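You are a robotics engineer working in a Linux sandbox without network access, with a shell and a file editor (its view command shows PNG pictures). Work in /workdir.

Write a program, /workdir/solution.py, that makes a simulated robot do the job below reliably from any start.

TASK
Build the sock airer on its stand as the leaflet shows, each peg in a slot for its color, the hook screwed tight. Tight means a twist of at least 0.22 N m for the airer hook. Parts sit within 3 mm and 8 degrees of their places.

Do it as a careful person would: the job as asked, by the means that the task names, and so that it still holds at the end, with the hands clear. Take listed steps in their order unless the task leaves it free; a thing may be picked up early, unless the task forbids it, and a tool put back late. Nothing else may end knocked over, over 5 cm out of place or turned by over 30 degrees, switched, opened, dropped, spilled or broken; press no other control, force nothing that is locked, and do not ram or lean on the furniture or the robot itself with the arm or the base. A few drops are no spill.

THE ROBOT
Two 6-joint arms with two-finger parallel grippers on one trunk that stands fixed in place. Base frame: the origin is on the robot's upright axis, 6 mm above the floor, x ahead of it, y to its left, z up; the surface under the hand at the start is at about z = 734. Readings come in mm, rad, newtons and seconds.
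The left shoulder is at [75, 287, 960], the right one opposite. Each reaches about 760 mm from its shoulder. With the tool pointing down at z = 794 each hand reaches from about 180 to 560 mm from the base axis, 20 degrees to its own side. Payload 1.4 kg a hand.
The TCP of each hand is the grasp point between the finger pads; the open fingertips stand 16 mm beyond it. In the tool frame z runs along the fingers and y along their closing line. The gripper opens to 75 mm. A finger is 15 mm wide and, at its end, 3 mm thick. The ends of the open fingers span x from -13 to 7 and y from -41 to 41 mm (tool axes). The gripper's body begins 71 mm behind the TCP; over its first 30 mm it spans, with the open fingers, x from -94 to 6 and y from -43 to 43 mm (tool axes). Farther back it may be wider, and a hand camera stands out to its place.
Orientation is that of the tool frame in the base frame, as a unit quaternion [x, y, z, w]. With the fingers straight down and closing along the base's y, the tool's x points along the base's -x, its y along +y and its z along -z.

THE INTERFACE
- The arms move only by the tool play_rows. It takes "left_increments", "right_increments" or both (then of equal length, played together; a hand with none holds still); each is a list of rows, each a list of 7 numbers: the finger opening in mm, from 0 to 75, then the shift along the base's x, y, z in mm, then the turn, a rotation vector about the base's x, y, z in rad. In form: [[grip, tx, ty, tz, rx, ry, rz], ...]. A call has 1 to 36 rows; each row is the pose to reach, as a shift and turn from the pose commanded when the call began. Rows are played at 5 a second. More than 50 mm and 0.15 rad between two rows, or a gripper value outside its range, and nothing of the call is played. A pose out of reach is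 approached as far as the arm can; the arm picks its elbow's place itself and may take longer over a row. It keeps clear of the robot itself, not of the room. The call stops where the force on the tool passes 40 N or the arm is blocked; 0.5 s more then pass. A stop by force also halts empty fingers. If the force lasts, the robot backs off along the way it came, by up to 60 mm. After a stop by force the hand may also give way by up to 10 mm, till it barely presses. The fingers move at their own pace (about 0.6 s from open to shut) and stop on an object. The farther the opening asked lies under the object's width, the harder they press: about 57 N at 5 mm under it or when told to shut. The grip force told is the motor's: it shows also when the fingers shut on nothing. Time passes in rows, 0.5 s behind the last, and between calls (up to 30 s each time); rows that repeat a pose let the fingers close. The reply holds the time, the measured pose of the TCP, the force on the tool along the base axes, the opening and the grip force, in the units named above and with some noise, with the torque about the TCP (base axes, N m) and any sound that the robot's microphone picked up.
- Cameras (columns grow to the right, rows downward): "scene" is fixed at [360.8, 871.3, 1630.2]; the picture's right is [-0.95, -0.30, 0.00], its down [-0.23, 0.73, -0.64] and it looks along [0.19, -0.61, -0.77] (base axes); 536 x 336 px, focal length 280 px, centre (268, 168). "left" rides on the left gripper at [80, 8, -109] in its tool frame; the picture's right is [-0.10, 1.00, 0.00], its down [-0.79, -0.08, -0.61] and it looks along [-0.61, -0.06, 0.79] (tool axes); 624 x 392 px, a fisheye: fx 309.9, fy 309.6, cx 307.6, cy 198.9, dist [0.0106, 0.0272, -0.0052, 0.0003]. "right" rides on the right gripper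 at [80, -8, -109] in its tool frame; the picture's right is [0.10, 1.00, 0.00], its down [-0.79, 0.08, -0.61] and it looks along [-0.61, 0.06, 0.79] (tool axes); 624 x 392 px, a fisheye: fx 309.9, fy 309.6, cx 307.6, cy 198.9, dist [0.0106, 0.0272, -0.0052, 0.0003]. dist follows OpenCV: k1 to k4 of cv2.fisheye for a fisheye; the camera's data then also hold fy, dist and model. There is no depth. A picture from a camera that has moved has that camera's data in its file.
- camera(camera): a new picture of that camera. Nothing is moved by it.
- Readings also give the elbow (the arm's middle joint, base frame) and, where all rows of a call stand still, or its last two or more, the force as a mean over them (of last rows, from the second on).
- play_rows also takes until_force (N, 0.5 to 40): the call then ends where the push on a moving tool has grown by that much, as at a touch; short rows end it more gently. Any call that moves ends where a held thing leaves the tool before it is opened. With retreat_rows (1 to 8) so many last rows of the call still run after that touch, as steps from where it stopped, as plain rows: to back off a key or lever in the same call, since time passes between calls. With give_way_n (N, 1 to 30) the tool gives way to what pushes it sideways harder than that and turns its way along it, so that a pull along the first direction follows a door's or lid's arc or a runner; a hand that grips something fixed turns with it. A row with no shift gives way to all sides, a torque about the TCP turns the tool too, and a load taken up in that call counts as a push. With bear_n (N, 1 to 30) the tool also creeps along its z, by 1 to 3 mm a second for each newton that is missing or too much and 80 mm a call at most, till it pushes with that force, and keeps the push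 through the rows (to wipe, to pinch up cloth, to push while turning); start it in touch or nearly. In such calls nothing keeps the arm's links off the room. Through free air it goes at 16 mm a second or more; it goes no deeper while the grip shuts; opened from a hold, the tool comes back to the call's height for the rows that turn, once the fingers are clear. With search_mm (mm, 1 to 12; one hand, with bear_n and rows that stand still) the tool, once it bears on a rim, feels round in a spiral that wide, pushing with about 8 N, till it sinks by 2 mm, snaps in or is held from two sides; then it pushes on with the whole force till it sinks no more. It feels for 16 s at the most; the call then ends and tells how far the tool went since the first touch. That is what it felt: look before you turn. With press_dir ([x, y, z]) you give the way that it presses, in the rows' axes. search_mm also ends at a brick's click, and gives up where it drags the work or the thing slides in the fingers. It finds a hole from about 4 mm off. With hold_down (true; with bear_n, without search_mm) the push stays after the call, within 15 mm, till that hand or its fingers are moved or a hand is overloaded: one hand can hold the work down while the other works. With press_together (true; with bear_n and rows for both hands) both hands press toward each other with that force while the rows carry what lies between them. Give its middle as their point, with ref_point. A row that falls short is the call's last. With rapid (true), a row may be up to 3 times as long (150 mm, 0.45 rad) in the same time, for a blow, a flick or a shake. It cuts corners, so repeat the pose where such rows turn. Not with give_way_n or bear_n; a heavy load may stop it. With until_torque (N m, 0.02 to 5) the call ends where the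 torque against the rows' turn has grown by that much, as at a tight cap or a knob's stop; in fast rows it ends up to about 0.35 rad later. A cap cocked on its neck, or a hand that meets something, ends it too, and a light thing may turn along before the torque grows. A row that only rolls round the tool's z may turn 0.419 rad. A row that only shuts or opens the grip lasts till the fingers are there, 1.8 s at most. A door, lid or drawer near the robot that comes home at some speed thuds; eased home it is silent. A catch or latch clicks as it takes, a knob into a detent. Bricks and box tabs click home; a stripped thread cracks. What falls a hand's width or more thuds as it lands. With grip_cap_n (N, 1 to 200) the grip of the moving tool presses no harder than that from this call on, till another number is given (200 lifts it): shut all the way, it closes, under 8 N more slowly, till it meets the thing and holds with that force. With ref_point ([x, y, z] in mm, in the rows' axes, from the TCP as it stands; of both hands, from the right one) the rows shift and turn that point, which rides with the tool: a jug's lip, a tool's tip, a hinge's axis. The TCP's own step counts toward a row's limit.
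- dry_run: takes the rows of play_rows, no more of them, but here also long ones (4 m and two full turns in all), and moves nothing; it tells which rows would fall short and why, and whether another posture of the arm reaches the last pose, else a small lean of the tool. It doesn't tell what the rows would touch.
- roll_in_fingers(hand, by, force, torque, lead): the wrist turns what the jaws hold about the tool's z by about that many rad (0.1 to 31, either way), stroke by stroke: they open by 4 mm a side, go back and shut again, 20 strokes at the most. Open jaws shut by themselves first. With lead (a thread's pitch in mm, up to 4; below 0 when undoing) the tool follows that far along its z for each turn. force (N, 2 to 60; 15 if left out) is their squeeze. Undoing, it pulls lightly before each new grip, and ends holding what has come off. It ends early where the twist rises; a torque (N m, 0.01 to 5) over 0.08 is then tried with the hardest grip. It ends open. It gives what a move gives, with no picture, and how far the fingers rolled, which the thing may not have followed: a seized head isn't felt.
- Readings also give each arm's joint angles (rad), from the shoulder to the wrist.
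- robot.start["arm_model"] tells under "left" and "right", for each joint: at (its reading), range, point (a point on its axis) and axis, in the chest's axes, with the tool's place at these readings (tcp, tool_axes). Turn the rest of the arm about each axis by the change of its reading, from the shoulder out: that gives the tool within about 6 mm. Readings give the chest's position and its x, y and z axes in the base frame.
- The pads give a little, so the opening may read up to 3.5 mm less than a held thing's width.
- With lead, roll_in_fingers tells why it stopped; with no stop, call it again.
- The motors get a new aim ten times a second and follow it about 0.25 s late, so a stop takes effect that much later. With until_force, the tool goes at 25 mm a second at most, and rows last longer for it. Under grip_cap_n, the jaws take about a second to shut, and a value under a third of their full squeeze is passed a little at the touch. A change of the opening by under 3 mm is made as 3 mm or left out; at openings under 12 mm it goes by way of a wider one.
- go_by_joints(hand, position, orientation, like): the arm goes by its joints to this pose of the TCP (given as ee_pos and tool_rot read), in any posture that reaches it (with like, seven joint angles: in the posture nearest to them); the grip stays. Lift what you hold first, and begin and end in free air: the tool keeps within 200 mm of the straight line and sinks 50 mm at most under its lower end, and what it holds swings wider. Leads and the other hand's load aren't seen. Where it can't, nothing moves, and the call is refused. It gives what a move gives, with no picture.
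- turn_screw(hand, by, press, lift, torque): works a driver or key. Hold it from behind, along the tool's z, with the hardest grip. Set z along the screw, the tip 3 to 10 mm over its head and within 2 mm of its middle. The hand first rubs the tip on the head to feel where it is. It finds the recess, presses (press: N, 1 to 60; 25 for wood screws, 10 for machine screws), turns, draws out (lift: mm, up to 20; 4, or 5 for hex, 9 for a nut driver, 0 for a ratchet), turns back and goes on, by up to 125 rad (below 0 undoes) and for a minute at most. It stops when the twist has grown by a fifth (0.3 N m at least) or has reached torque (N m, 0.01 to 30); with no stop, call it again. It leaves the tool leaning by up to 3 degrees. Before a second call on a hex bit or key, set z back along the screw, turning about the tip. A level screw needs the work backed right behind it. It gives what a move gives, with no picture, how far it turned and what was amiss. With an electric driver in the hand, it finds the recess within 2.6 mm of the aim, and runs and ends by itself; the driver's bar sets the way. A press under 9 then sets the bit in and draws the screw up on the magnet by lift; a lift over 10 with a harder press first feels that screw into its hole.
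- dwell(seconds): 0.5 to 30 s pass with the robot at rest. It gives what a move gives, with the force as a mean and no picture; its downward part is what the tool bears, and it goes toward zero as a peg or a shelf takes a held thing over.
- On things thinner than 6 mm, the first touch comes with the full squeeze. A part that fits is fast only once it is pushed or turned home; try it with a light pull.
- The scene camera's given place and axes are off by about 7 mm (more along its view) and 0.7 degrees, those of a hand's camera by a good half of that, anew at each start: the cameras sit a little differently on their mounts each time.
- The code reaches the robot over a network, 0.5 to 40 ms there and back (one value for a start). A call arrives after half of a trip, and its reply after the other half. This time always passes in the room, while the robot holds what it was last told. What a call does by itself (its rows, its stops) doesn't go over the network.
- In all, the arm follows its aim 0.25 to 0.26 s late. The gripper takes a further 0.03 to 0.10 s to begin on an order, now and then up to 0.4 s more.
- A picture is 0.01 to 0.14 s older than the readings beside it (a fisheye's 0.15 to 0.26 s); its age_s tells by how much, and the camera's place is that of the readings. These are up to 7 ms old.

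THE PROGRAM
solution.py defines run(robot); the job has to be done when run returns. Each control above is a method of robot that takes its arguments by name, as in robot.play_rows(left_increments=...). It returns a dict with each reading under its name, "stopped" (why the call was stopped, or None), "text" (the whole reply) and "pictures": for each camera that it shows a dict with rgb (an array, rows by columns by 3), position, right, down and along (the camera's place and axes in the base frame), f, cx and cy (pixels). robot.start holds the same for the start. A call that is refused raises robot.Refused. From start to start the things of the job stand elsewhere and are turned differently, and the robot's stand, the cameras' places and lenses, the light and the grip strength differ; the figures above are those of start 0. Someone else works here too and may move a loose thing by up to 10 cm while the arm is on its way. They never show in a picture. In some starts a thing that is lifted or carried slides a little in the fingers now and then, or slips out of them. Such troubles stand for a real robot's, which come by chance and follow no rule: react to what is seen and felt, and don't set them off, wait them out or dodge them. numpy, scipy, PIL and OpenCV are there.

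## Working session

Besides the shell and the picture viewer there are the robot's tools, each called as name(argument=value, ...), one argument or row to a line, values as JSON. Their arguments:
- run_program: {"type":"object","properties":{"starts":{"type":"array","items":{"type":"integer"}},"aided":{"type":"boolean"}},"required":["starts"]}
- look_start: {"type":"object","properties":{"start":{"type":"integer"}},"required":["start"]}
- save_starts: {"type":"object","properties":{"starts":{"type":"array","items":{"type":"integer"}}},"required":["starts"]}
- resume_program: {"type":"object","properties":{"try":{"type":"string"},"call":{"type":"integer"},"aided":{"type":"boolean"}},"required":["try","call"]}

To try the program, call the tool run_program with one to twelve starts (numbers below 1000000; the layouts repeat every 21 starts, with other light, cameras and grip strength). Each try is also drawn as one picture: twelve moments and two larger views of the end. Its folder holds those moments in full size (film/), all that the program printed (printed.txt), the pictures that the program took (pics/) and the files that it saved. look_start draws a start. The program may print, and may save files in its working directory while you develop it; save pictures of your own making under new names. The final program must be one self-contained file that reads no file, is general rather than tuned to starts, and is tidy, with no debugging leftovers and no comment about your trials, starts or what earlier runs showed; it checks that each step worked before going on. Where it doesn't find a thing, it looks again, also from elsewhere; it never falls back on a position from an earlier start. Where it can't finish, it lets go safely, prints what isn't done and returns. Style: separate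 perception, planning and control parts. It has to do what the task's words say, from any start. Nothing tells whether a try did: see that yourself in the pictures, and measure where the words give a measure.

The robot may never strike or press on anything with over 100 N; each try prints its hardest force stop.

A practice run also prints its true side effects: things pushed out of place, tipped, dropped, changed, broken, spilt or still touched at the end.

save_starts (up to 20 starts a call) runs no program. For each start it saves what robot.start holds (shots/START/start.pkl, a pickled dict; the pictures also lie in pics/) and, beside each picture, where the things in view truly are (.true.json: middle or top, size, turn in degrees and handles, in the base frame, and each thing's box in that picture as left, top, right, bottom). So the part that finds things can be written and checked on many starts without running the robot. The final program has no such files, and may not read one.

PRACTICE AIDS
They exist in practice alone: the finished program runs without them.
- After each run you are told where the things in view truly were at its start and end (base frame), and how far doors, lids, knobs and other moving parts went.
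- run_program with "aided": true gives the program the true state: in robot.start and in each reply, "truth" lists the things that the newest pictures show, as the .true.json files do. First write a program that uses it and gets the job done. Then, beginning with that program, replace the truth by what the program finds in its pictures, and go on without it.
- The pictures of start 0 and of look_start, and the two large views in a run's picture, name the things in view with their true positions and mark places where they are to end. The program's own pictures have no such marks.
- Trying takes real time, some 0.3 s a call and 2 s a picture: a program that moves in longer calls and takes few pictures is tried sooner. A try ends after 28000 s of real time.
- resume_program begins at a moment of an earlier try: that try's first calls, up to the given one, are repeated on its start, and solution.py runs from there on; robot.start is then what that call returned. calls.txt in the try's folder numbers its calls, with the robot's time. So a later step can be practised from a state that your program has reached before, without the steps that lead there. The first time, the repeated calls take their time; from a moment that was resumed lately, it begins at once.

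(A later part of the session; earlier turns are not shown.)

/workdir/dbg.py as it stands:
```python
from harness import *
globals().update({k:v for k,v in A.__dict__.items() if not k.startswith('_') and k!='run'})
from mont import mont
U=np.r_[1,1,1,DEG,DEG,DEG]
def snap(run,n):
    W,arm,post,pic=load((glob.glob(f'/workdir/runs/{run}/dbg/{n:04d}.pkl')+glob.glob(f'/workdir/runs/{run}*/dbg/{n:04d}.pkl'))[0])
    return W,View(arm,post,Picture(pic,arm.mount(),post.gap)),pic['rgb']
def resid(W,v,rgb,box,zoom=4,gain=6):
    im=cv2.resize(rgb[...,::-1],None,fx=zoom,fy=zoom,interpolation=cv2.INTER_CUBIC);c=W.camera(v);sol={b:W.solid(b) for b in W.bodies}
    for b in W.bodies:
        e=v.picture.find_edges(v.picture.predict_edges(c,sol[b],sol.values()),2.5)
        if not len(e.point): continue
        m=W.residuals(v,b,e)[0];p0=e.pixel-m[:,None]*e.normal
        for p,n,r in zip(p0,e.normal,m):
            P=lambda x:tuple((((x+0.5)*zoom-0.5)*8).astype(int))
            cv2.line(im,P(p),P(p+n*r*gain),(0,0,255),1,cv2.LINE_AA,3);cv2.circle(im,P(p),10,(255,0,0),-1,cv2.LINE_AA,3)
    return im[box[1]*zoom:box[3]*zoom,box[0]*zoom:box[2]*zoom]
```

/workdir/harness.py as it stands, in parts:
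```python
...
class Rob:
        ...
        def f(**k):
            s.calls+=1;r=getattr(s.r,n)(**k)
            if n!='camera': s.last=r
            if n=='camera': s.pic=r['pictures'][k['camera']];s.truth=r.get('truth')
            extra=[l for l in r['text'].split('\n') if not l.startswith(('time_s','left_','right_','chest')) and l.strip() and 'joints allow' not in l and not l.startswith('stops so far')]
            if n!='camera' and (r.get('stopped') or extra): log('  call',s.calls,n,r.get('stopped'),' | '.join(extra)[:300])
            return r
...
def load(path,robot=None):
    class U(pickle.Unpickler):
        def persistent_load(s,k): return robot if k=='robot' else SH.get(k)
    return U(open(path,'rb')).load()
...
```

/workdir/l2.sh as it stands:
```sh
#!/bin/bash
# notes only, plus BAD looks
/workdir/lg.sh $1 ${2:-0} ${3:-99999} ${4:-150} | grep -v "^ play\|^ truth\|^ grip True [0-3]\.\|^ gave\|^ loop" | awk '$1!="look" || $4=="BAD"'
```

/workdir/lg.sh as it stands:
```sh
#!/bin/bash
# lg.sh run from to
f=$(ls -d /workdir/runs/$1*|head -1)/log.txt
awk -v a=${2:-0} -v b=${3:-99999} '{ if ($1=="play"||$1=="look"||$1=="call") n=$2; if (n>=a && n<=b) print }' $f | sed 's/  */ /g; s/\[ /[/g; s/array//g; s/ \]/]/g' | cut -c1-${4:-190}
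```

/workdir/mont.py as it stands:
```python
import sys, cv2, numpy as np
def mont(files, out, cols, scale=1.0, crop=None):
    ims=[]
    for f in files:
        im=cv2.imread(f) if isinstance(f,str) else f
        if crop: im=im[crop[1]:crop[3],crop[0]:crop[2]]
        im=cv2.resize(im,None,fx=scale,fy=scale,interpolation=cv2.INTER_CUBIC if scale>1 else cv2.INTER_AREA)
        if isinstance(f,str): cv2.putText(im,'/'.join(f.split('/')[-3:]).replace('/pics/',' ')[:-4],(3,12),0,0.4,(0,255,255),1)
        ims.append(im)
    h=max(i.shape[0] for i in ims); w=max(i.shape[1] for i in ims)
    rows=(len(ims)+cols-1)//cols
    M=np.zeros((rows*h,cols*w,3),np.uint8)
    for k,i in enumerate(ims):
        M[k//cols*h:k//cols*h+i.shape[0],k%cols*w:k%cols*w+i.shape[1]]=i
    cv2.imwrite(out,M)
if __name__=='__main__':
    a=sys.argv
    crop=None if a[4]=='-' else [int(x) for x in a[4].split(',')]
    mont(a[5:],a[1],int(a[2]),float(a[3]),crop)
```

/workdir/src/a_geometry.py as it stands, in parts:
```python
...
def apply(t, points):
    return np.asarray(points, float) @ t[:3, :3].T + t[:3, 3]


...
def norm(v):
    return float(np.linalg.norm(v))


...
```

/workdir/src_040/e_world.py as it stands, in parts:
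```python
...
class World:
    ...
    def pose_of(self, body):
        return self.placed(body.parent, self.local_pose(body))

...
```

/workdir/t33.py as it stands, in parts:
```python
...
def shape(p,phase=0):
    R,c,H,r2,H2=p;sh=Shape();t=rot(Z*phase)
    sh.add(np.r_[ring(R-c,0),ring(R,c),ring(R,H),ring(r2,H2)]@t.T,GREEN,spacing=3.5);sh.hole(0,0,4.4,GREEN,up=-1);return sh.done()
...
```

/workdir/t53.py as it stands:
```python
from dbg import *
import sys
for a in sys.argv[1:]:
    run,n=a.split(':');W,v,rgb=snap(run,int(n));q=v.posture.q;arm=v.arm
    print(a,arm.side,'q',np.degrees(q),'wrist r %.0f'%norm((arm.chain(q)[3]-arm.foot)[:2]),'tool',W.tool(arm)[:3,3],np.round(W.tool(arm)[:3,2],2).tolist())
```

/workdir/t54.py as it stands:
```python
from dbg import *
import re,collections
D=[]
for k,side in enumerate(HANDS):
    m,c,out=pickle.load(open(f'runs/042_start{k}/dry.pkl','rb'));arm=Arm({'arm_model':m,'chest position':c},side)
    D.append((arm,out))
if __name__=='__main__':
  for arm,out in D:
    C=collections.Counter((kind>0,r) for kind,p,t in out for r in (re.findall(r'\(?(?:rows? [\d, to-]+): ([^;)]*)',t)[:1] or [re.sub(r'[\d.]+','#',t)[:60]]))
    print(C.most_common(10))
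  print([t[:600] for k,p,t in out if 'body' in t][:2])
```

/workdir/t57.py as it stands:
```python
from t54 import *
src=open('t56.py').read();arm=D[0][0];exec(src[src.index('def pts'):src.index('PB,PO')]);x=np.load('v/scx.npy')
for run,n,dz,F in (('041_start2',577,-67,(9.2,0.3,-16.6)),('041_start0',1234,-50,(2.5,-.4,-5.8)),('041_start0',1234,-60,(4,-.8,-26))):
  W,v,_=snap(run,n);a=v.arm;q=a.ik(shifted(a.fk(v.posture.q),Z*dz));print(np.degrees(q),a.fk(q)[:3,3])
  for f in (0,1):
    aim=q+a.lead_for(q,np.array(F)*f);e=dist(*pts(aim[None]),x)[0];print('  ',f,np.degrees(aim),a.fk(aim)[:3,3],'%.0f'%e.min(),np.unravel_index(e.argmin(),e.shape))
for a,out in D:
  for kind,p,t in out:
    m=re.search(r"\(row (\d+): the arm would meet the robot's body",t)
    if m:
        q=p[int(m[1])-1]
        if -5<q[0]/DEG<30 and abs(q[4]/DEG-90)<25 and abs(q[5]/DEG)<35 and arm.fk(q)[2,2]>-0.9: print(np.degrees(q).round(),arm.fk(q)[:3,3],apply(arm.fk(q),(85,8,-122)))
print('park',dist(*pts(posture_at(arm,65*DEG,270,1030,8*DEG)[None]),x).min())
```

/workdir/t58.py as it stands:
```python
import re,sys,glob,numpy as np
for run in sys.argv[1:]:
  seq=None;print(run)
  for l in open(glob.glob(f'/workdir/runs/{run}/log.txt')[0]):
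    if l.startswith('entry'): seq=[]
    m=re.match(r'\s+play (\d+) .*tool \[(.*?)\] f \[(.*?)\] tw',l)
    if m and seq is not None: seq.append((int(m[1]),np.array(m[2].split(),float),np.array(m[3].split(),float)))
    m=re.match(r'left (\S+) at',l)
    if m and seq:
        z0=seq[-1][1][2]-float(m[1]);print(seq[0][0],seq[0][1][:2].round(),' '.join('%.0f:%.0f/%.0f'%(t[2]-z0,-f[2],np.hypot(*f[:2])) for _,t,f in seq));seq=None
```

```bash
cd /workdir && cat t56.py; python3 -c "
import numpy as np;np.set_printoptions(precision=1,suppress=True,linewidth=200);print(np.load('v/scx.npy'))"; cat src/d_pictures.py src/f_detect.py | tail -n +331
```

```text
from t54 import *
from scipy.optimize import least_squares
arm=D[0][0];d=np.load('v/sc.npz');B,OK=d['B'],d['OK'][::6];B=B[B[:,0]<75*DEG];OK=OK[OK[:,0]<75*DEG]
def pts(q): return arm.fk(q),arm.chain(q)
def dist(T,C,x):
    a,b,zl,zh,rc,zc,ru,r0,r1=x[:9];G=x[9:].reshape(-1,4)
    P=np.concatenate([C[:,2:],T[:,None,:3,3]+np.einsum('nij,kj->nki',T[:,:3,:3],G[:,:3])],1)
    def sd(e): return np.linalg.norm(np.maximum(e,0),axis=-1)+np.minimum(e.max(-1),0)
    slab=sd(np.abs(P-(0,0,(zl+zh)/2))-(a,b,(zh-zl)/2))
    base=sd(np.stack([np.linalg.norm((P-arm.foot)[...,:2],axis=-1),np.abs(P[...,2]-(zc+880)/2)-(zc-880)/2],-1))-rc
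    u=(C[:,1]-C[:,0])[:,None];s=np.clip(((P-C[:,:1])*u).sum(-1)/264**2,0,1);upper=np.linalg.norm(P-C[:,:1]-s[...,None]*u,axis=-1)-ru
    return np.stack([slab,base,upper],-1)-np.r_[r0,r1,G[:,3]][None,:,None]
PB,PO=pts(B),pts(OK)
x=x0=np.r_[172,440,800,870,60,990,50,35,35, -44,0,-100,40, -80,30,-84,20, -80,-30,-84,20, 86,9,-117,21, 0,20,8,15, 0,-20,8,15, -10,40,-84,16,-10,-40,-84,16.]
for tau in (8,3,0.5):
    def sm(P,x): e=dist(*P,x).reshape(len(P[0]),-1);w=np.exp(-(e-e.min(1,keepdims=True))/tau);return (e*w).sum(1)/w.sum(1)
    x=least_squares(lambda x:np.r_[sm(PB,x),np.minimum(0,sm(PO,x)),0.2*(x-x0)],x,loss='soft_l1',f_scale=4,max_nfev=25).x
print(x[:9],'\n',x[9:].reshape(-1,4))
e=dist(*PB,x);c=e.min((1,2));print(np.percentile(c,[1,10,50,90,97,99,100]),np.percentile(dist(*PO,x).min((1,2)),[0,.1,1]))
w=e.reshape(len(B),-1).argmin(1);print(np.bincount(w,minlength=30).reshape(10,3).T);np.save('v/scx.npy',x)
W,v,_=snap('041_start2',573);q=v.posture.q;print(np.degrees(q))
for f in (0,5,10,15,25):
    e=dist(*pts((q+v.arm.lead_for(q,-Z*f)+v.arm.ik(shifted(v.arm.fk(q),-Z*50))-q)[None]),x)[0];print(f,e.min(),np.unravel_index(e.argmin(),e.shape))
[ 151.1  421.5  802.1  851.8   37.1  966.3   33.    57.9   46.9  -27.5    0.1  -80.4   52.9  -60.4   47.3  -56.2   34.9  -76.6  -43.9  -61.7   36.2   84.6    7.6 -122.5   29.5   -1.8   37.8    5.2
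   24.6   -2.1  -36.     1.8   26.3  -10.2   43.4  -57.    37.8   -9.   -46.   -53.8   35.2]
    return r[np.abs(head - tail).argmin()]


def settled(shape, scale, local):
    """The pose on the table that a thing falls into from one that is near it."""
    r = local[:3, :3]
    if shape.material[0] in (WOOD, BROWN) or r[2, 2] > UPRIGHT:
        axis = r[:, np.abs(r[2]).argmax()]
        r = rot(unit(np.cross(axis, Z * np.sign(axis[2]))) * math.acos(min(1, abs(axis[2])))) @ r
    return resting(shape, scale, r, apply(local, scale * shape.pieces[0].mean(0))[:2])


def spots_of(sights, height, colour, sizes):
    """Places where the pictures agree on a patch of a colour, the best attested first; with each, the sights that show it best."""
    found = [(sight, place) for sight in sights for _, _, place in blobs(sight.picture, sight.camera, height, [colour], sizes, sight.usable)]

    def worth(entry):
        sight, place = entry
        away = sight.camera[:3, 3] - place
        return sight.shows(place + np.r_[ring(22, 0), ring(50, -8)]).mean() ** 2 * away[2] / norm(away) ** 2

    while found:
        places = np.array([place for _, place in found])
        near = np.linalg.norm(places[:, None] - places, axis=2) < 14
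        best = near[near.sum(1).argmax()]
        yield np.median(places[best], axis=0), sorted(itertools.compress(found, best), key=worth)[::-1][:4]
        found = list(itertools.compress(found, ~best))


def hook_poses(spot, witnesses, table, scale, most=4):
    """The likeliest poses on the table, with their scores, for a hook whose knob is at this spot."""
    attitudes = [np.eye(3)] + [lying(HOOK, roll * DEG) for roll in (-110, -70, 70, 110)]
    places = [resting(HOOK, scale, rot(Z * yaw * DEG) @ r, spot[:2]) for r in attitudes for yaw in range(0, 360, 6)]
    scores = 0
    for sight, place in witnesses:
        raised = [shifted(t, np.r_[(place - spot)[:2], table]) for t in places]
        scores += (sight.likeness([(HOOK, t, scale) for t in raised], GREEN) + 2 * sight.wire_contrast(raised, scale)
                   + sight.hole_contrast(raised, scale))
    axes = np.array(places)[:, :3, 2]
    for _ in range(most):
        k = scores.argmax()
        yield scores[k] / len(witnesses), places[k]
        scores[axes @ axes[k] > 0.85] = -np.inf


class TopView:
    """What the pictures show on a level plane, as maps of each material."""

    CELL = 2.5

    def __init__(self, sights, height, low=(-350, -750), high=(1000, 1200)):
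        self.corner = np.array(low, float)
        self.size = np.ceil((high - self.corner) / self.CELL).astype(int)
        self.xy = self.corner + self.CELL * np.dstack(np.indices(self.size))
        points = np.dstack([self.xy, np.full(self.size, height)]).astype(np.float32)
        self.weight = np.zeros(self.size, np.float32)
        totals = dict.fromkeys((TABLE, WOOD, BROWN, DARK, GREEN), 0)
        for sight in sights:
            picture, camera, usable = sight.picture, sight.camera, sight.usable
            seen = apply(inv(camera), points).astype(np.float32)
            uv = picture.lens.project(seen).astype(np.float32)
            distance = np.linalg.norm(seen, axis=-1)
            steepness = (camera[2, 3] - height) / distance
            weight = cv2.remap(usable.astype(np.float32), uv, None, cv2.INTER_NEAREST) * (steepness > 0.35)
            weight *= steepness ** 4 * (400 / np.maximum(distance, 200)) ** 2
            self.weight += weight
            for material, odds in material_odds(picture).items():
                totals[material] = totals[material] + weight * cv2.remap(odds, uv, None, cv2.INTER_LINEAR)
        self.maps = {material: total / (self.weight + 1e-6) for material, total in totals.items()}
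        self.maps[None] = np.maximum(self.maps[TABLE], 0.6 * (self.weight == 0))

    def cells(self, places):
        """Places are complex numbers: x + 1j * y."""
        return tuple(np.clip(((v - c) / self.CELL).round().astype(int), 0, n - 1)
                     for v, c, n in zip((places.real, places.imag), self.corner, self.size))

    def region(self, points):
        """The cells within the hull of these points."""
        outline = cv2.convexHull(np.stack(self.cells(points[:, :2] @ (1, 1j))[::-1], 1).astype(np.int32))
        return cv2.fillConvexPoly(np.zeros(self.size, np.uint8), outline, 1) > 0

    def footprint(self, shape, t, scale, margin=0.0):
        return self.region(apply(t, scale * (np.vstack(shape.pieces)[:, None] + ring(margin, 0, 6)).reshape(-1, 3)))

    def matches(self, material, length, width, most=4):
        """Poses on the table for a rectangle of this material with bare table around it, the likeliest first."""
        along, ends, sides = np.linspace(-1, 1, 14)[:, None] * (length / 2 - 5), np.array([[-1], [1]]), np.array([-1j, 1j])
        across = np.array([-1j, 0, 1j]) * (width / 2 - 5)
        inside, beside = (along + sides * (width / 2 - 4)).ravel(), (along + sides * (width / 2 + 8)).ravel()
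        tips, beyond = (ends * (length / 2 + d) + across for d in (-5, 6))

        def scores(centres, yaws):
            def mean(kind, points):
                return self.maps[kind][self.cells(centres[:, None] + np.exp(1j * yaws)[:, None] * points)].mean(1)

            return (mean(material, inside) ** 2 * mean(None, beside) * (0.5 + 0.5 * mean(None, beyond.ravel()))
                    * (0.3 + 0.7 * mean(material, tips[0]) * mean(material, tips[1])))

        window = int(2 * width / self.CELL)
        likely = (cv2.blur(self.maps[material], (5, 5)) > 0.45) & (cv2.blur(self.maps[None], (window, window)) > 0.2)
        centres = self.xy[::2, ::2][likely[::2, ::2]] @ (1, 1j)
        yaws = np.arange(0, 180, 2.5) * DEG
        table = np.array([scores(centres, np.full(len(centres), yaw)) for yaw in yaws])
        for _ in range(most):
            if table.max(initial=0) < 0.1:
                return
            k, i = np.unravel_index(table.argmax(), table.shape)
            table[np.outer(np.abs(wrap(yaws - yaws[k], math.pi)) < 0.3, np.abs(centres - centres[i]) < 0.8 * STRIP_WIDTH)] = 0
            dx, dy, turn = grid(np.arange(-8, 9), np.arange(-8, 9), np.arange(-8, 9) * 0.4 * DEG)
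            values = scores(centres[i] + dx + 1j * dy, yaws[k] + turn)
            dx, dy, turn = (np.average(v, weights=(values / values.max()) ** 30) for v in (dx, dy, turn))
            yield flat_pose((centres[i].real + dx, centres[i].imag + dy, 0), yaws[k] + turn)

    def cover_up(self, shape, t, scale):
        """Takes a thing that has been found off the maps."""
        covered = self.footprint(shape, t, scale, 7)
        for material, values in self.maps.items():
            values[covered] = 0.6 if material is None else 0


LOOKS_LIKE = {YELLOW: [WOOD], WOOD: [YELLOW, BROWN], BROWN: [RED, YELLOW], RED: [BROWN]}


class Traces:
    """Where over the table the pictures show a shape's colour that no known thing accounts for. Finds what lies anyhow."""

    def __init__(self, world, views, shape, top, area):
        self.shape, self.scale, self.floor, self.layers = shape, world.scale, world.table, []
        self.xy = top.xy[ndimage.find_objects(area.astype(int))[0]][::2, ::2]
        material, solids = shape.material[0], [world.solid(body) for body in world.bodies]
        for view in views:
            picture, camera = view.picture, world.camera(view)
            coloured = {**material_odds(picture), **colour_masks(picture)}[material] > 0.5
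            rays = picture.lens.rays(np.dstack(np.indices(coloured.shape)[::-1])[::2, ::2]) @ camera[:3, :3].T
            depth, known, _ = (v.reshape(rays.shape[:2]) for v in cast(solids, camera[:3, 3], rays.reshape(-1, 3)))
            ground = camera[:3, 3] + rays * (camera[2, 3] - world.table) / np.maximum(-rays[..., 2:], 1e-2)
            explained = np.isin(known, [material, *LOOKS_LIKE.get(material, ())]) | np.isinf(depth) & ~area[top.cells(ground @ (1, 1j, 0))]
            explained = cv2.resize(cv2.dilate(explained.astype(np.uint8), np.ones((3, 3), np.uint8)), coloured.shape[::-1])
            votes = np.where(coloured, explained == 0, -1.5) * picture.free
            self.layers.append((picture.lens, inv(camera), cv2.GaussianBlur(votes.astype(np.float32), (0, 0), 1.5),
                                np.minimum(depth, 1e4).astype(np.float32)))

    def votes(self, points):
        """For rows of points: by how many pictures each is borne out, less those that speak against it."""
        total = 0
        for lens, to_camera, votes, depth in self.layers:
            seen = apply(to_camera, points).astype(np.float32)
            uv = lens.project(seen).astype(np.float32)
            in_sight = np.linalg.norm(seen, axis=-1) < cv2.remap(depth, uv / 2, None, cv2.INTER_NEAREST)
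            total = total + in_sight * cv2.remap(votes, uv, None, cv2.INTER_LINEAR)
        return np.where(points[..., 2] > self.floor, total, -len(self.layers))

    def clouds(self):
        """The points of each lump, the largest first."""
        points = np.array([np.dstack([self.xy, np.full(self.xy.shape[:2], self.floor + height)]) for height in range(4, 140, 5)])
        votes = np.array([self.votes(level) for level in points])
        labels, count = ndimage.label(ndimage.binary_dilation(votes > 1.3))
        labels[votes <= 1.3] = 0
        weights = np.bincount(labels.ravel(), votes.ravel(), count + 1)[1:]
        return [points[labels == k + 1] for k in np.argsort(-weights) if weights[k] > 15]

    def poses(self, cloud, most=4):
        """The poses in which the shape fills a lump best, with their scores."""
        rng, filling = np.random.default_rng(0), self.scale * self.shape.filling()
        middle = filling.mean(0)
        own, lump = (np.linalg.eigh(np.cov(points.T))[1] for points in (filling, cloud))
        own, lump = own * np.linalg.det(own), lump * np.linalg.det(lump)
        own_spread = np.r_[6, 6, 10, np.minimum(0.5, 6 / np.linalg.norm(np.cross((filling - middle)[:, None], own.T), axis=-1).mean(0))]
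        found = []
        for flip, roll in grid((0, math.pi), np.arange(4) * math.pi / 2).T:
            t, spread = pose(cloud.mean(0), lump @ rot(X * flip) @ rot(Z * roll)), own_spread
            for _ in range(14):
                steps = rng.normal(size=(100, 6)) * spread
                tried = t @ nudged(np.eye(4), steps) @ pose(-middle @ own, own.T)
                scores = self.votes(filling @ tried[:, :3, :3].transpose(0, 2, 1) + tried[:, None, :3, 3]).mean(1)
                best = steps[np.argsort(-scores)[:12]]
                t, spread = t @ nudged(np.eye(4), best.mean(0)), 0.4 * spread + 0.6 * np.sqrt((best ** 2).mean(0))
            found.append((scores.max() / len(self.layers), t @ pose(-middle @ own, own.T)))
        return sorted(found, key=lambda one: -one[0])[:most]
```

```bash
cd /workdir && python3 t53.py 041_start0:1234 041_start0:1249 041_start2:577; python3 t57.py 2>&1 | head -9; ./lg.sh 041_start0 1228 1246 | grep -v truth; python3 - <<'E'
import pickle,numpy as np
s=pickle.load(open('shots/0/start.pkl','rb'));m=s['arm_model']['left'];print(np.degrees(m['range']).round(1).tolist())
E
```

```text
041_start0:1234 left q [ 10.2  11.9 106.8  24.8  91.1   2.2] wrist r 362 tool [465.6 224.9 927.7] [0.61, -0.09, -0.78]
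041_start0:1249 left q [ 10.3   9.2 134.6 -13.2  91.6   2.1] wrist r 312 tool [454.8 229.9 865.8] [0.75, -0.11, -0.65]
041_start2:577 left q [ 14.7 -17.9 143.5  12.2 102.7  12. ] wrist r 223 tool [358.7 251.4 916.2] [0.69, 0.01, -0.73]
[ 14.7  -6.9 153.6  -8.9 102.7  12. ] [358.4 250.3 845. ]
   0 [ 14.7  -6.9 153.6  -8.9 102.7  12. ] [358.4 250.3 845. ] 36 (np.int64(5), np.int64(0))
   1 [ 14.3  -4.3 154.9  -7.1 102.3  12.1] [337.7 256.4 821.8] 17 (np.int64(5), np.int64(0))
[ 10.2  15.8 114.1  13.7  91.1   2.2] [479.2 226.2 883.7]
   0 [ 10.2  15.8 114.1  13.7  91.1   2.2] [479.2 226.2 883.7] 157 (np.int64(0), np.int64(2))
   1 [ 10.2  17.3 114.9  14.1  91.1   2.2] [470.9 227.7 867.7] 157 (np.int64(0), np.int64(2))
[ 10.2  16.8 115.3  11.5  91.1   2.2] [479.2 226.2 873.7]
   0 [ 10.2  16.8 115.3  11.5  91.1   2.2] [479.2 226.2 873.7] 156 (np.int64(0), np.int64(2))
   1 [ 10.2  24.1 120.4  22.3  90.8   2.2] [385.3 242.  792.3] 103 (np.int64(5), np.int64(0))
 play 1228 3 1.3s tool [458.3 223.9 855.8] f [-1.7 -0.2 1.8] tw 0.18/0.03 F [0.8 -0.3 0.6] gap 15.2 
 play 1229 10 2.5s tool [463.7 223.7 943.4] f [-2.7 0.2 2.6] tw 0.08/-0.03 F [-0.4 -0.2 -0.9] gap 15.2 
 look 1230 l 0.78 rack:35/0.66/19/0.37 d9.1 stand:39/0.38/29/0.48 d6.1 cross:64/0.70/13/0.23 d1.5
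 grip True 4.0 px [1.4 0.1 1.9 -0.3 -2.2 0.6]
route peg 7.3 [('left', '42', 'w15', ([10.9, -0.1, 22.6]), ([471.5, 222.9, 836.1]), 0.0), ('left', '52', 'w16', ([13.9, 0. , 17.8]), ([697.2, 192.5, 861.5]), 2.8333333333333335)]
 play 1231 3 3.9s tool [460.7 224.3 939.6] f [-0.7 -0.1 0.8] tw 0.08/0.03 F [-1.3 0.3 -0.3] gap 15.2 
 look 1232 l 0.79 rack:35/0.60/19/0.26 d3.7 stand:50/0.54/23/0.43 d1.2 cross:74/0.85/17/0.82 d1.8
 grip True 2.2 px [0.6 0.1 -0.3 0.2 -2.8 -0.5]
 play 1233 1 2.1s tool [463.9 225. 926.4] f [-1.1 0. 1.2] tw 0.07/-0.01 F [-0.3 -0.7 0.6] gap 15.2 
 look 1234 l 0.79 rack:33/0.61/17/0.24 d0.9 cross:73/0.86/24/0.71 d0.9
 grip True 0.5 px [0.5 0.1 -0.5 0.2 -0.9 -0.4]
 play 1235 1 1.1s tool [464.9 224.3 926.3] f [-0.1 -0.1 -0.] tw 0.07/-0.02 F [0.4 0. 0.5] gap 15.2 
 play 1236 1 0.7s tool [462.8 224.6 922.5] f [0.5 -0.3 -0.4] tw 0.11/-0.03 F [1.2 -0.7 0.5] gap 15.2 
 play 1237 1 0.7s tool [462.7 225.6 919.9] f [-0.2 -0.3 0.6] tw 0.08/-0.03 F [0.7 0.2 -0.5] gap 15.2 
 play 1238 1 0.8s tool [462.6 224.8 915.7] f [-1.3 -0.1 1.8] tw 0.09/0.04 F [1.9 -0.5 -0.4] gap 15.2 
 play 1239 4 1.3s tool [462.4 225. 898.3] f [-0.9 -0.1 0.4] tw 0.06/0.01 F [-1.3 0.7 0.7] gap 15.2 
entry -21.7 [0.1 0.9]
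 play 1240 3 1.1s tool [463.6 224.3 889.2] f [1.3 -0.5 -3.2] tw 0.07/0.01 F [-0.5 -0.7 4.] gap 14.8 
 play 1241 4 1.3s tool [462.1 224.6 881.3] f [2. -0.5 -6.3] tw 0.07/-0.01 F [-4.4 1.3 7.5] gap 14.8 
 play 1242 4 1.3s tool [461.4 224.4 879.1] f [5. -0.9 -13.4] tw 0.08/-0.01 F [-6.2 0.4 14.1] gap 14.8 
 play 1243 5 1.6s tool [460. 225. 876.1] f [4.9 -0.9 -20.4] tw 0.07/-0.00 F [-6.9 1.4 21.6] gap 14.8 
 play 1244 5 1.5s tool [454.5 226. 867.] f [4. -0.8 -26.1] tw 0.10/-0.00 F [-7.5 1.7 28.5] gap 14.8 
left 7.4 at 26.1 N
 play 1245 9 2.3s tool [460.1 225.4 876.8] f [2.5 -0.4 -5.8] tw 0.03/-0.09 F [-4.1 -0.5 7.4] gap 14.8 
 call 1246 play_rows None left hand out of reach, approached as far as the arm can: row 1 (row 1: the arm can't take that pose from this posture; short by 0.0 mm and 0.052 rad)
PRINT 1246 Trying again: out of reach
[[-148.0, 173.0], [-88.0, 118.0], [0.0, 0.0], [2.0, 175.0], [-88.0, 88.0], [2.0, 178.0], [-118.0, 118.0]]
```

```bash
cd /workdir && python3 t58.py 041_start0 041_start2 | cut -c1-160; ./l2.sh 041_start0 1080 1250 | cut -c1-200
```

```text
041_start0
667 [517. 217.] 38:5/3 22:6/1 7:6/1 -4:9/2 -6:16/5
694 [625. 101.] 8:3/2 0:4/1
752 [632. 201.] 30:5/3 16:6/2 -0:6/0
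827 [609.   3.] 32:3/2 24:3/1 16:4/1 5:5/1 -1:6/1
908 [514. 107.] 41:1/1 35:3/1 31:4/1 19:4/0 7:4/0 -2:4/1 -3:7/3 -8:10/2
942 [442.  24.] 39:3/2 30:5/1 18:5/1 6:6/0 -5:7/1 -8:11/3
979 [523. 217.] 38:4/1 24:5/0 12:4/0 0:6/0 -1:11/3
1014 [496.  19.] 39:3/1 32:4/1 21:6/1 8:6/0 -4:7/1 -7:10/2 -9:13/3
1085 [676.  94.] 8:2/1 -2:2/0
1175 [445.  26.] 37:2/1 29:4/1 21:5/0 8:5/0 -4:5/0 -8:8/1 -9:12/2
1210 [466. 225.] 36:3/1 25:4/0 22:10/5 20:16/5 12:22/4 7:31/7
1240 [464. 224.] 30:3/1 22:6/2 20:13/5 16:20/5 7:26/4
1354 [463. 124.] 9:-9/6 0:-4/4 -1:1/2 -1:1/2 -1:1/2 -2:1/3 -2:1/2 -2:1/2 -2:2/2 -2:2/2 -3:2/3 -3:2/2 -3:2/2 -3:2/2 -2:2/2 -3:2/2 -3:1/3 -3:1/3 -2:1/2 -2:2/2 -2:
1435 [437.  27.] -6:3/6 -10:13/11
041_start2
446 [486. 158.] 39:3/1 28:3/0 18:4/0 6:3/0 -0:6/1 -3:11/2
476 [482. 253.] 32:3/1 19:4/0 6:3/0 -3:6/1 -6:12/3
514 [485.  60.] 39:4/1 27:5/0 16:6/0 11:8/1 9:11/2 4:14/1 -3:15/1 -5:18/2 -8:22/2
552 [366. 155.] 32:2/1 22:3/0 10:3/0 -1:3/1 -4:9/4
595 [376. 255.] 40:-4/13 41:-2/8 40:-5/10 40:-4/9 40:-4/9 40:-4/9 40:-3/8 40:-3/8 40:-4/9 39:-5/9 39:-5/9 38:-5/9 37:-4/8 37:-5/9 37:-5/9 36:-6/10 36:-5/9 36:-5
entry -17.5 [1.1 0.]
left -1.8 at 2.2 N
seat [0.7 0.3 26.4 0.4 2.3 -0.9]
seat [0.5 0.1 0.4 -2.4 0.1 0.1]
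route peg 4.7 [('left', '56', 'w16', ([-15.1, 0. , 17.1]), ([699.2, 191.2, 869.2]), 3.1333333333333333)]
 look 1122 l BAD 0.58 rack:41/0.22/13/0.00 d0.5 peg:12/0.42/6/0.50 d0.4
PRINT 1122 Trying again: the peg is not where it was
route peg 5.6 [('left', '56', 'w16', ([-15.1, 0. , 17.1]), ([699.4, 191.4, 869.2]), 3.1333333333333333)]
 look 1135 l BAD 0.58 rack:43/0.21/15/0.00 d1.3 peg:12/0.50/5/0.40 d1.6
PRINT 1135 Trying again: the peg is not where it was
route peg 7.2 [('right', '28', 'w16', ([7., 0., 20.]), ([450.8, 25.1, 835.9]), 0.0), ('left', '44', 'w16', ([11.5, 0. , 18.8]), ([699. , 191.3, 836.])
 grip True 5.0 px [-0.4 0. 0.7 -0.2 -3.7 -0.3]
entry -16.3 [0.1 -0.2]
left -9.0 at 11.9 N
seat [-0.2 -0.5 0.9 0.2 1. 0.4]
route peg 2.9 [('left', '44', 'w16', ([-11.5, 0. , 18.8]), ([699.1, 191.6, 836.2]), 0.0)]
 grip True 4.5 px [1.9 0.1 1.5 0.1 -1.6 -0.]
route peg 6.2 [('left', '42', 'w15', ([-11.2, -0.1, 19.9]), ([473.9, 223.8, 835.7]), 0.0), ('left', '44', 'w16', ([-11.5, 0. , 18.8]), ([699.1, 191.6,
entry -17.1 [2.8 1.3]
left 6.7 at 30.7 N
seat [-0.1 -0.2 0.8 0.1 1.9 -0.7]
route peg 2.5 [('left', '44', 'w16', ([11.5, 0. , 18.8]), ([697.2, 192.4, 836.7]), 0.0)]
 grip True 4.0 px [1.4 0.1 1.9 -0.3 -2.2 0.6]
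route peg 7.3 [('left', '42', 'w15', ([10.9, -0.1, 22.6]), ([471.5, 222.9, 836.1]), 0.0), ('left', '52', 'w16', ([13.9, 0. , 17.8]), ([697.2, 192.5, 8
entry -21.7 [0.1 0.9]
left 7.4 at 26.1 N
 call 1246 play_rows None left hand out of reach, approached as far as the arm can: row 1 (row 1: the arm can't take that pose from this posture; shor
PRINT 1246 Trying again: out of reach
route peg 4.8 [('left', '52', 'w16', ([13.9, 0. , 17.8]), ([697. , 192.4, 861.5]), 2.8333333333333335)]
 look 1249 l BAD 0.75 peg:48/0.10/36/0.14 d2.4
PRINT 1249 Trying again: the peg is not where it was
```

```bash
cd /workdir && ./lg.sh 041_start0 1200 1230 | cut -c1-170; python3 - <<'E'
from dbg import *
ims=[]
for n in (1202,1219,1234,1249):
    fs=sorted(glob.glob('runs/041_start0/dbg/*.jpg'));f=min(fs,key=lambda f:abs(int(f[-8:-4])-n));print(f);ims.append(cv2.resize(cv2.imread(f),None,fx=.62,fy=.62,interpolation=cv2.INTER_AREA))
mont(ims,'v/m.png',2)
E
```

```text
 look 1200 l 0.83 
 truth spine[-5.9 -2.9 1.7] cross[-5.3 -2.4 0.9] cross[-6.2 -2.3 1.1] cross[-4.4 -2.3 0.9] cover[-5.8 -2.5 1.3] peg[-5.4 -2.7 1.] peg[-5.4 -2.8 0.6] peg[-5.2 -2.5 0.9] pe
 grip True 4.5 px [1.9 0.1 1.5 0.1 -1.6 -0.]
route peg 6.2 [('left', '42', 'w15', ([-11.2, -0.1, 19.9]), ([473.9, 223.8, 835.7]), 0.0), ('left', '44', 'w16', ([-11.5, 0. , 18.8]), ([699.1, 191.6, 836.2]), 0.0)]
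 play 1201 11 3.4s tool [463.8 226.3 937.1] f [-1.4 -0. 1.4] tw 0.05/-0.02 F [0.4 0.1 1.1] gap 14.8 
 look 1202 l 0.83 cross:74/0.88/14/0.79 d1.9
 truth spine[-6.2 -2.9 1.8] cross[-6. -2.6 1.1] cross[-6.4 -2.3 1.1] cross[-5.1 -2.6 1.1] cover[-6.1 -2.5 1.4] peg[-6.1 -2.8 1.2] peg[-6. -3. 0.8] peg[-5.4 -2.7 0.8] peg[
 grip True 1.8 px [0.7 0.1 -0.5 0.1 -2.7 -0.5]
 play 1203 2 1.4s tool [466. 225.8 921.9] f [-1.3 0. 1.5] tw 0.06/-0.00 F [-1. -0.3 -0.1] gap 14.8 
 look 1204 l 0.83 cross:72/0.94/25/0.96 d1.3
 truth spine[-6.4 -2.9 1.8] cross[-6.2 -2.6 1.1] cross[-6.5 -2.3 1.1] cross[-5.3 -2.7 1.1] cover[-6.2 -2.4 1.4] peg[-6.3 -2.8 1.2] peg[-6.2 -3.1 0.8] peg[-5.6 -2.7 0.8] p
 grip True 0.3 px [0.5 0. -0.5 -0.1 -0.9 -0.1]
 play 1205 1 1.5s tool [464.7 225.3 918.8] f [-1.4 -0.1 1.7] tw 0.10/-0.05 F [0.9 0.1 0.2] gap 14.8 
 play 1206 1 0.7s tool [464.4 225. 918.4] f [-0.9 -0.3 1.3] tw 0.14/-0.05 F [2.9 0.1 -0.2] gap 14.8 
 play 1207 1 0.7s tool [463.4 225.1 916.2] f [-1.2 -0.3 1.9] tw 0.14/0.04 F [0.3 0.2 -0.3] gap 14.8 
 play 1208 1 0.7s tool [463.7 224.6 914.5] f [-1. -0.3 1.5] tw 0.17/-0.01 F [0.9 0.6 -0.7] gap 14.8 
 play 1209 5 1.5s tool [466.5 225.4 899.7] f [-0. -0.3 -1.] tw 0.14/0.01 F [-1.7 -0.1 0.6] gap 14.8 
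entry -17.1 [2.8 1.3]
 play 1210 3 1.1s tool [466.5 224.6 892.6] f [1.2 -0.3 -3.3] tw 0.11/0.05 F [-2.6 0. 2.8] gap 14.8 
 play 1211 4 1.4s tool [465.1 224.8 881.] f [-0.3 -0.1 -3.5] tw 0.07/-0.01 F [-1.4 0.6 5.5] gap 14.8 
 play 1212 3 1.1s tool [465. 224.4 878.6] f [4.8 -0.8 -10.] tw 0.04/0.04 F [-7.1 -0.1 13.7] gap 14.8 
 play 1213 5 1.5s tool [463.5 225. 876.] f [4.7 -0.9 -16.5] tw 0.05/0.03 F [-8.7 1.3 17.9] gap 14.8 
 play 1214 5 1.5s tool [460.4 225.4 868.6] f [4.2 -0.8 -21.9] tw 0.07/-0.00 F [-5. 0. 22.1] gap 14.8 
 play 1215 5 1.5s tool [456.8 226.1 863.1] f [6.6 -1.2 -30.7] tw 0.07/0.04 F [-9.8 1.3 31.2] gap 14.8 
left 6.7 at 30.7 N
 play 1216 10 2.6s tool [459.2 225.5 856.4] f [-4.4 0.6 4.7] tw 0.09/-0.01 F [1.9 -1.3 -0.7] gap 15.2 
 play 1217 3 1.3s tool [458.5 225.6 855.9] f [-4. 0.5 4.6] tw 0.08/0.02 F [0. 0.3 -0.3] gap 27.2 
 play 1218 4 1.3s tool [459.1 226.1 884.2] f [-1.7 0. 2.6] tw 0.08/0.02 F [0. 0. -0.8] gap 27.2 
 look 1219 l 0.82 cross:72/0.76/26/0.69 d1.9
 truth spine[-6.8 -2.3 1.9] cross[-6.5 -2.5 1.3] cross[-6. -2.3 1.] cross[-6.6 -2.3 1.4] cover[-6.7 -1.9 1.3] peg[-6.5 -2.1 1.4] peg[-6.4 -2.4 1.2] peg[-5.9 -2.1 0.8] peg
seat [-0.1 -0.2 0.8 0.1 1.9 -0.7]
route peg 2.5 [('left', '44', 'w16', ([11.5, 0. , 18.8]), ([697.2, 192.4, 836.7]), 0.0)]
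 play 1220 3 1.9s tool [461.5 224.9 880.5] f [-2.5 0.2 3.3] tw 0.12/0.04 F [1.6 -0.5 0.4] gap 27.2 
 look 1221 l 0.83 peg:41/1.00/33/1.00 d1.0
 truth spine[-6.9 -2.3 1.9] cross[-6.4 -2.6 1.3] cross[-5.9 -2.5 1.] cross[-6.7 -2.4 1.5] cover[-6.8 -1.9 1.3] peg[-6.4 -2.2 1.5] peg[-6.5 -2.4 1.4] peg[-5.9 -2.4 0.7] pe
 play 1222 3 1.5s tool [458.8 226.8 865.1] f [0.4 -0.5 -0.1] tw 0.14/0.03 F [0.9 -0.9 1.1] gap 27.2 
 play 1223 1 0.7s tool [459.2 227. 865.1] f [-0.9 -0.3 1.5] tw 0.12/0.04 F [-0.1 -0.1 -0.8] gap 27.2 
 play 1224 1 0.7s tool [459.5 226.7 865.1] f [-3.2 -0. 3.5] tw 0.16/-0.00 F [1.6 -1. -0.2] gap 27.2 
 play 1225 2 1.0s tool [459.3 225.9 860.3] f [-1.1 -0.5 1.1] tw 0.17/-0.00 F [0.7 -0.2 0.3] gap 27.2 
 look 1226 l 0.83 peg:51/0.94/35/0.97 d0.7
 truth spine[-6.9 -2.3 1.9] cross[-6.3 -2.7 1.3] cross[-5.7 -2.7 0.9] cross[-6.7 -2.4 1.5] cover[-6.7 -1.9 1.3] peg[-6.3 -2.2 1.6] peg[-6.5 -2.4 1.4] peg[-5.7 -2.5 0.6] p
 play 1227 1 1.3s tool [458.4 224.7 855.8] f [-2. -0.2 2.] tw 0.17/0.03 F [0. 0.7 0.2] gap 27.2 
 play 1228 3 1.3s tool [458.3 223.9 855.8] f [-1.7 -0.2 1.8] tw 0.18/0.03 F [0.8 -0.3 0.6] gap 15.2 
 play 1229 10 2.5s tool [463.7 223.7 943.4] f [-2.7 0.2 2.6] tw 0.08/-0.03 F [-0.4 -0.2 -0.9] gap 15.2 
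 look 1230 l 0.78 rack:35/0.66/19/0.37 d9.1 stand:39/0.38/29/0.48 d6.1 cross:64/0.70/13/0.23 d1.5
 truth spine[-8. -2.3 0.9] cross[-7.4 -2.8 0.3] cross[-6.8 -2.8 0.9] cross[-7.7 -1.4 0.5] cover[-7.8 -1.9 1.3] peg[-5.4 -2.3 3.5] peg[-6.5 -1.5 4.3] peg[-4.7 -2.7 3.6] pe
 grip True 4.0 px [1.4 0.1 1.9 -0.3 -2.2 0.6]
route peg 7.3 [('left', '42', 'w15', ([10.9, -0.1, 22.6]), ([471.5, 222.9, 836.1]), 0.0), ('left', '52', 'w16', ([13.9, 0. , 17.8]), ([697.2, 192.5, 861.5]), 2.8333333333
runs/041_start0/dbg/1202.jpg
runs/041_start0/dbg/1219.jpg
runs/041_start0/dbg/1234.jpg
runs/041_start0/dbg/1249.jpg
```

View /workdir/v/m.png

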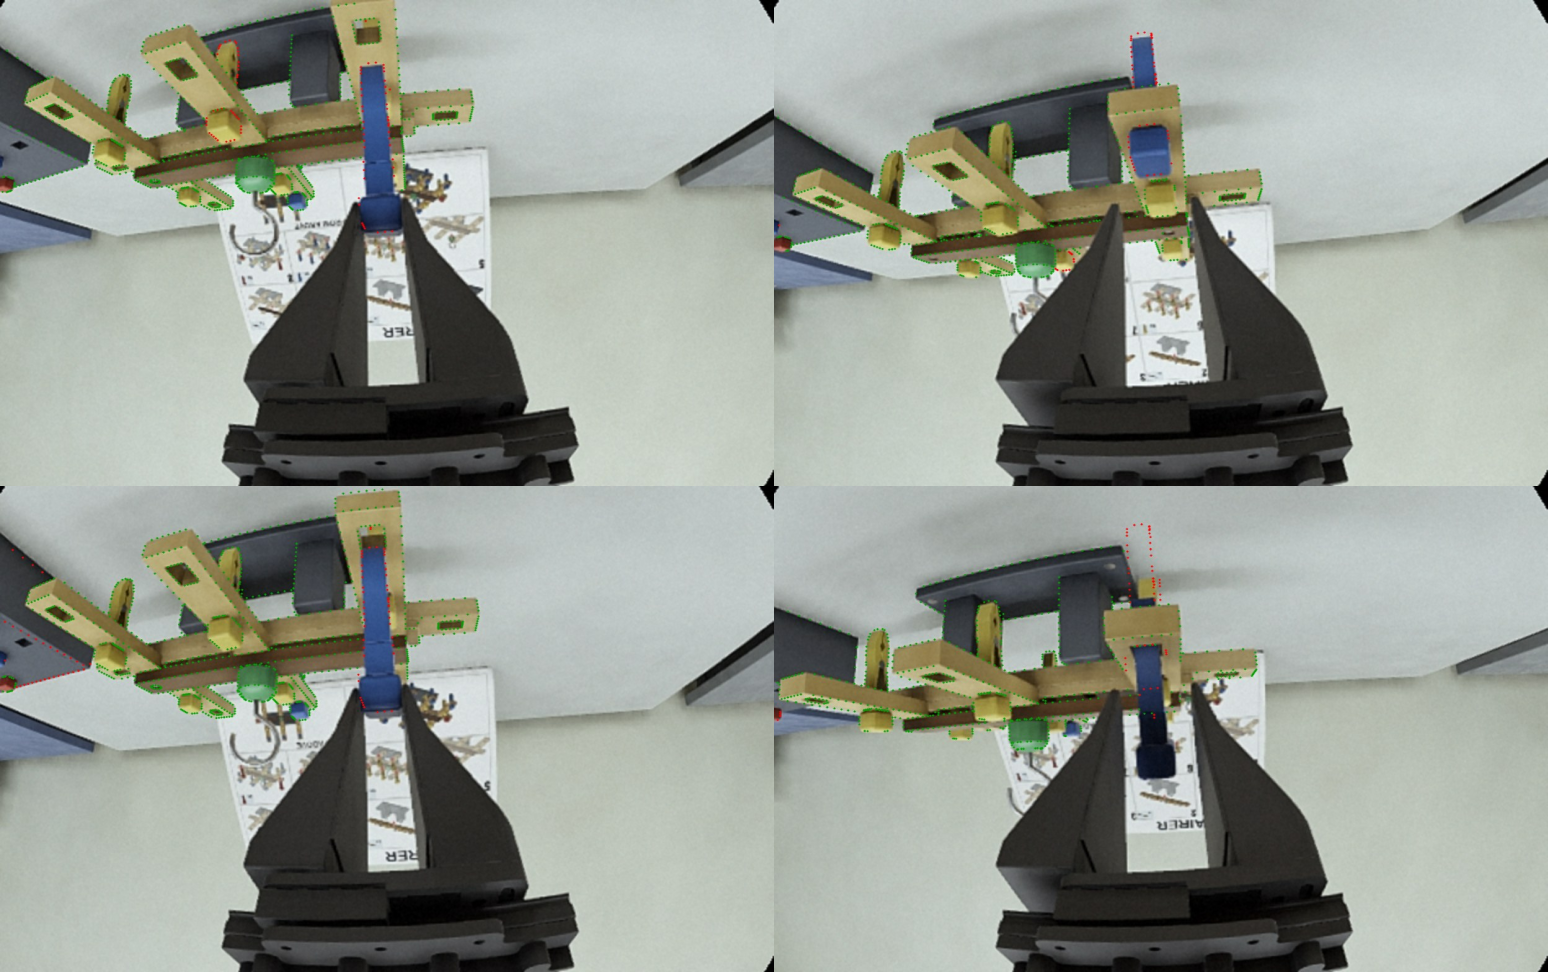

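```bash
cd /workdir && cat > t59.py <<'E'
from dbg import *
import sys
for run in sys.argv[1:]:
  fs=sorted(glob.glob(f'runs/{run}/dbg/*.pkl'));last=None
  for f in fs:
    if int(f[-8:-4])<430: continue
    W,arm,post,pic=load(f)
    b=next((b for b in W.bodies if b.name=='peg' and isinstance(b.parent,Arm)),None)
    if not b: continue
    tr=pic['truth'];tr=tr.get('things',[]) if isinstance(tr,dict) else tr
    T=W.pose_of(b);c=apply(T,W.scale*(b.shape.low+b.shape.high)/2)
    P=[t for t in tr if 'peg' in t['name'] and 'centre' in t]
    if not P: continue
    t=min(P,key=lambda t:norm(c-t['centre']))
    if norm(c-t['centre'])>25: continue
    ds=[]
    for o in W.bodies:
        if o is b or o.name not in('peg','cross bar'): continue
        co=apply(W.pose_of(o),W.scale*(o.shape.low+o.shape.high)/2);d=min((co-x['centre'] for x in tr if 'centre' in x and o.name in x['name']),key=norm,default=np.ones(3)*99)
        if norm(d)<15: ds.append(d)
    tool=W.tool(arm)
    print(f[-8:-4],arm.side[0],'tool tilt %.0f'%np.degrees(np.arccos(-tool[2,2])),'est tilt %.1f'%np.degrees(np.arccos(T[2,2])),'true',t.get('tilt'),'dc',(c-t['centre']-np.median(ds,0))@tool[:3,:3] if ds else '')
E
python3 t59.py 041_start0 041_start2 | head -70
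```

```text
0660 l tool tilt 32 est tilt 1.0 true 1 dc [ 0.6 -0.2 -0.3]
0662 l tool tilt 31 est tilt 0.9 true 1 dc [-1.8 -0.8 -2. ]
0664 l tool tilt 31 est tilt 0.4 true 0 dc [-2.6 -1.4 -2.2]
0685 l tool tilt 42 est tilt 2.3 true 2 dc [0.8 0.1 0.7]
0687 l tool tilt 40 est tilt 0.5 true 1 dc [ 0.7 -0.1  0. ]
0689 l tool tilt 38 est tilt 0.6 true 3 dc [0.2 0.1 0.3]
0741 l tool tilt 48 est tilt 1.6 true 2 dc [-0.  -1.6  1.7]
0743 l tool tilt 47 est tilt 0.9 true 1 dc [-1.7 -0.9 -0.3]
0745 l tool tilt 47 est tilt 0.4 true 0 dc [-1.4  0.4 -0.6]
0813 r tool tilt 51 est tilt 1.4 true 1 dc [2.5 1.6 0.1]
0815 r tool tilt 50 est tilt 1.3 true 0 dc [-2.  -1.1 -0.9]
0817 r tool tilt 51 est tilt 0.1 true 1 dc [-1.2  0.1 -2.7]
0900 r tool tilt 50 est tilt 1.7 true 2 dc [ 3.4  0.1 -1.3]
0902 r tool tilt 46 est tilt 0.5 true 3 dc [-0.9 -0.   2.3]
0904 r tool tilt 45 est tilt 0.4 true 4 dc [-0.7  0.5 -0.2]
0929 r tool tilt 28 est tilt 1.4 true 1 dc [0.3 0.6 0.3]
0931 r tool tilt 28 est tilt 1.0 true 0 dc [-0.2 -0.3 -3.4]
0933 r tool tilt 27 est tilt 0.2 true 0 dc [ 0.   1.  -0.7]
0966 l tool tilt 21 est tilt 1.4 true 0 dc [0.7 0.5 0.4]
0968 l tool tilt 18 est tilt 1.3 true 3 dc [ 0.2 -1.9  0.9]
0970 l tool tilt 19 est tilt 0.3 true 2 dc [-1.9  0.7 -0.6]
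1001 r tool tilt 37 est tilt 1.0 true 1 dc [1.4 1.1 0.5]
1003 r tool tilt 35 est tilt 1.1 true 1 dc [-1.5 -0.6  1. ]
1005 r tool tilt 36 est tilt 0.1 true 0 dc [-1.7  1.  -0.6]
1039 l tool tilt 52 est tilt 1.9 true 2 dc [ 1.7  0.3 -0.6]
1041 l tool tilt 51 est tilt 1.4 true 1 dc [-0.7  0.5 -0.7]
1043 l tool tilt 52 est tilt 0.6 true 1 dc [-1.  -4.7 -2. ]
1068 l tool tilt 51 est tilt 1.1 true 1 dc [ 0.8 -0.8 -1.3]
1070 l tool tilt 52 est tilt 1.0 true 1 dc [-1.  -0.8 -1.1]
1072 l tool tilt 51 est tilt 1.0 true 0 dc [-0.5 -0.  -1.7]
1074 l tool tilt 51 est tilt 0.6 true 0 dc [ 1.3 -1.5 -0.3]
1155 r tool tilt 25 est tilt 2.7 true 0 dc [0.3 1.7 0.6]
1294 l tool tilt 15 est tilt 7.3 true 7 dc [-0.6  2.3  1.3]
1311 l tool tilt 17 est tilt 0.8 true 0 dc [-0.3  0.9 -0.1]
1326 l tool tilt 16 est tilt 0.6 true 1 dc [-0.4  0.9 -0.5]
1343 l tool tilt 16 est tilt 1.3 true 1 dc [-0.2  0.9 -2.7]
1347 l tool tilt 15 est tilt 0.8 true 3 dc [-0.1  1.4 -2.2]
1392 l tool tilt 48 est tilt 4.5 true 3 dc [ 1.  -1.1 -0.2]
1394 l tool tilt 42 est tilt 0.2 true 3 dc [4.7 0.6 3.6]
1396 l tool tilt 39 est tilt 0.3 true 6 dc [0.8 1.4 3.1]
1418 l tool tilt 42 est tilt 1.4 true 51 dc [-9.   0.4 26.9]
1431 l tool tilt 54 est tilt 8.0 true 76 dc [ 6.5  0.4 21.5]
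1433 l tool tilt 56 est tilt 5.3 true 73 dc [ 6.9 -0.3 22. ]
0439 l tool tilt 20 est tilt 2.7 true 1 dc [ 1.4 -0.6  0.2]
0441 l tool tilt 17 est tilt 0.9 true 2 dc [-3.3 -1.8 -0. ]
0443 l tool tilt 16 est tilt 0.4 true 3 dc [-2.4 -1.7 -0.4]
0468 l tool tilt 23 est tilt 3.2 true 1 dc [-0.9 -0.1 -2. ]
0470 l tool tilt 20 est tilt 0.7 true 2 dc [-5.2 -2.5 -0.8]
0472 l tool tilt 21 est tilt 0.7 true 2 dc [-3.6 -2.  -0.9]
0499 l tool tilt 28 est tilt 2.4 true 1 dc [ 1.4 -2.3 -2.6]
0501 l tool tilt 26 est tilt 1.3 true 2 dc [-2.3 -1.5  1.4]
0503 l tool tilt 27 est tilt 0.6 true 1 dc [-3.  -1.1  1.2]
0539 l tool tilt 41 est tilt 3.0 true 1 dc [ 0.1 -1.  -2.2]
0541 l tool tilt 38 est tilt 0.3 true 1 dc [-3.5 -0.4  2.3]
0543 l tool tilt 38 est tilt 0.7 true 2 dc [-3.2 -0.3  2.6]
0573 l tool tilt 45 est tilt 1.4 true 1 dc [ 1.9 -4.6  0.8]
0575 l tool tilt 43 est tilt 0.5 true 2 dc [-3.7  0.5  2.6]
0577 l tool tilt 44 est tilt 0.8 true 1 dc [-3.4 -0.  -0.4]
0591 l tool tilt 35 est tilt 9.8 true 7 dc [ 4.9  0.9 -5.2]
0593 l tool tilt 37 est tilt 5.4 true 5 dc [-1.4  0.7 -0.4]
```

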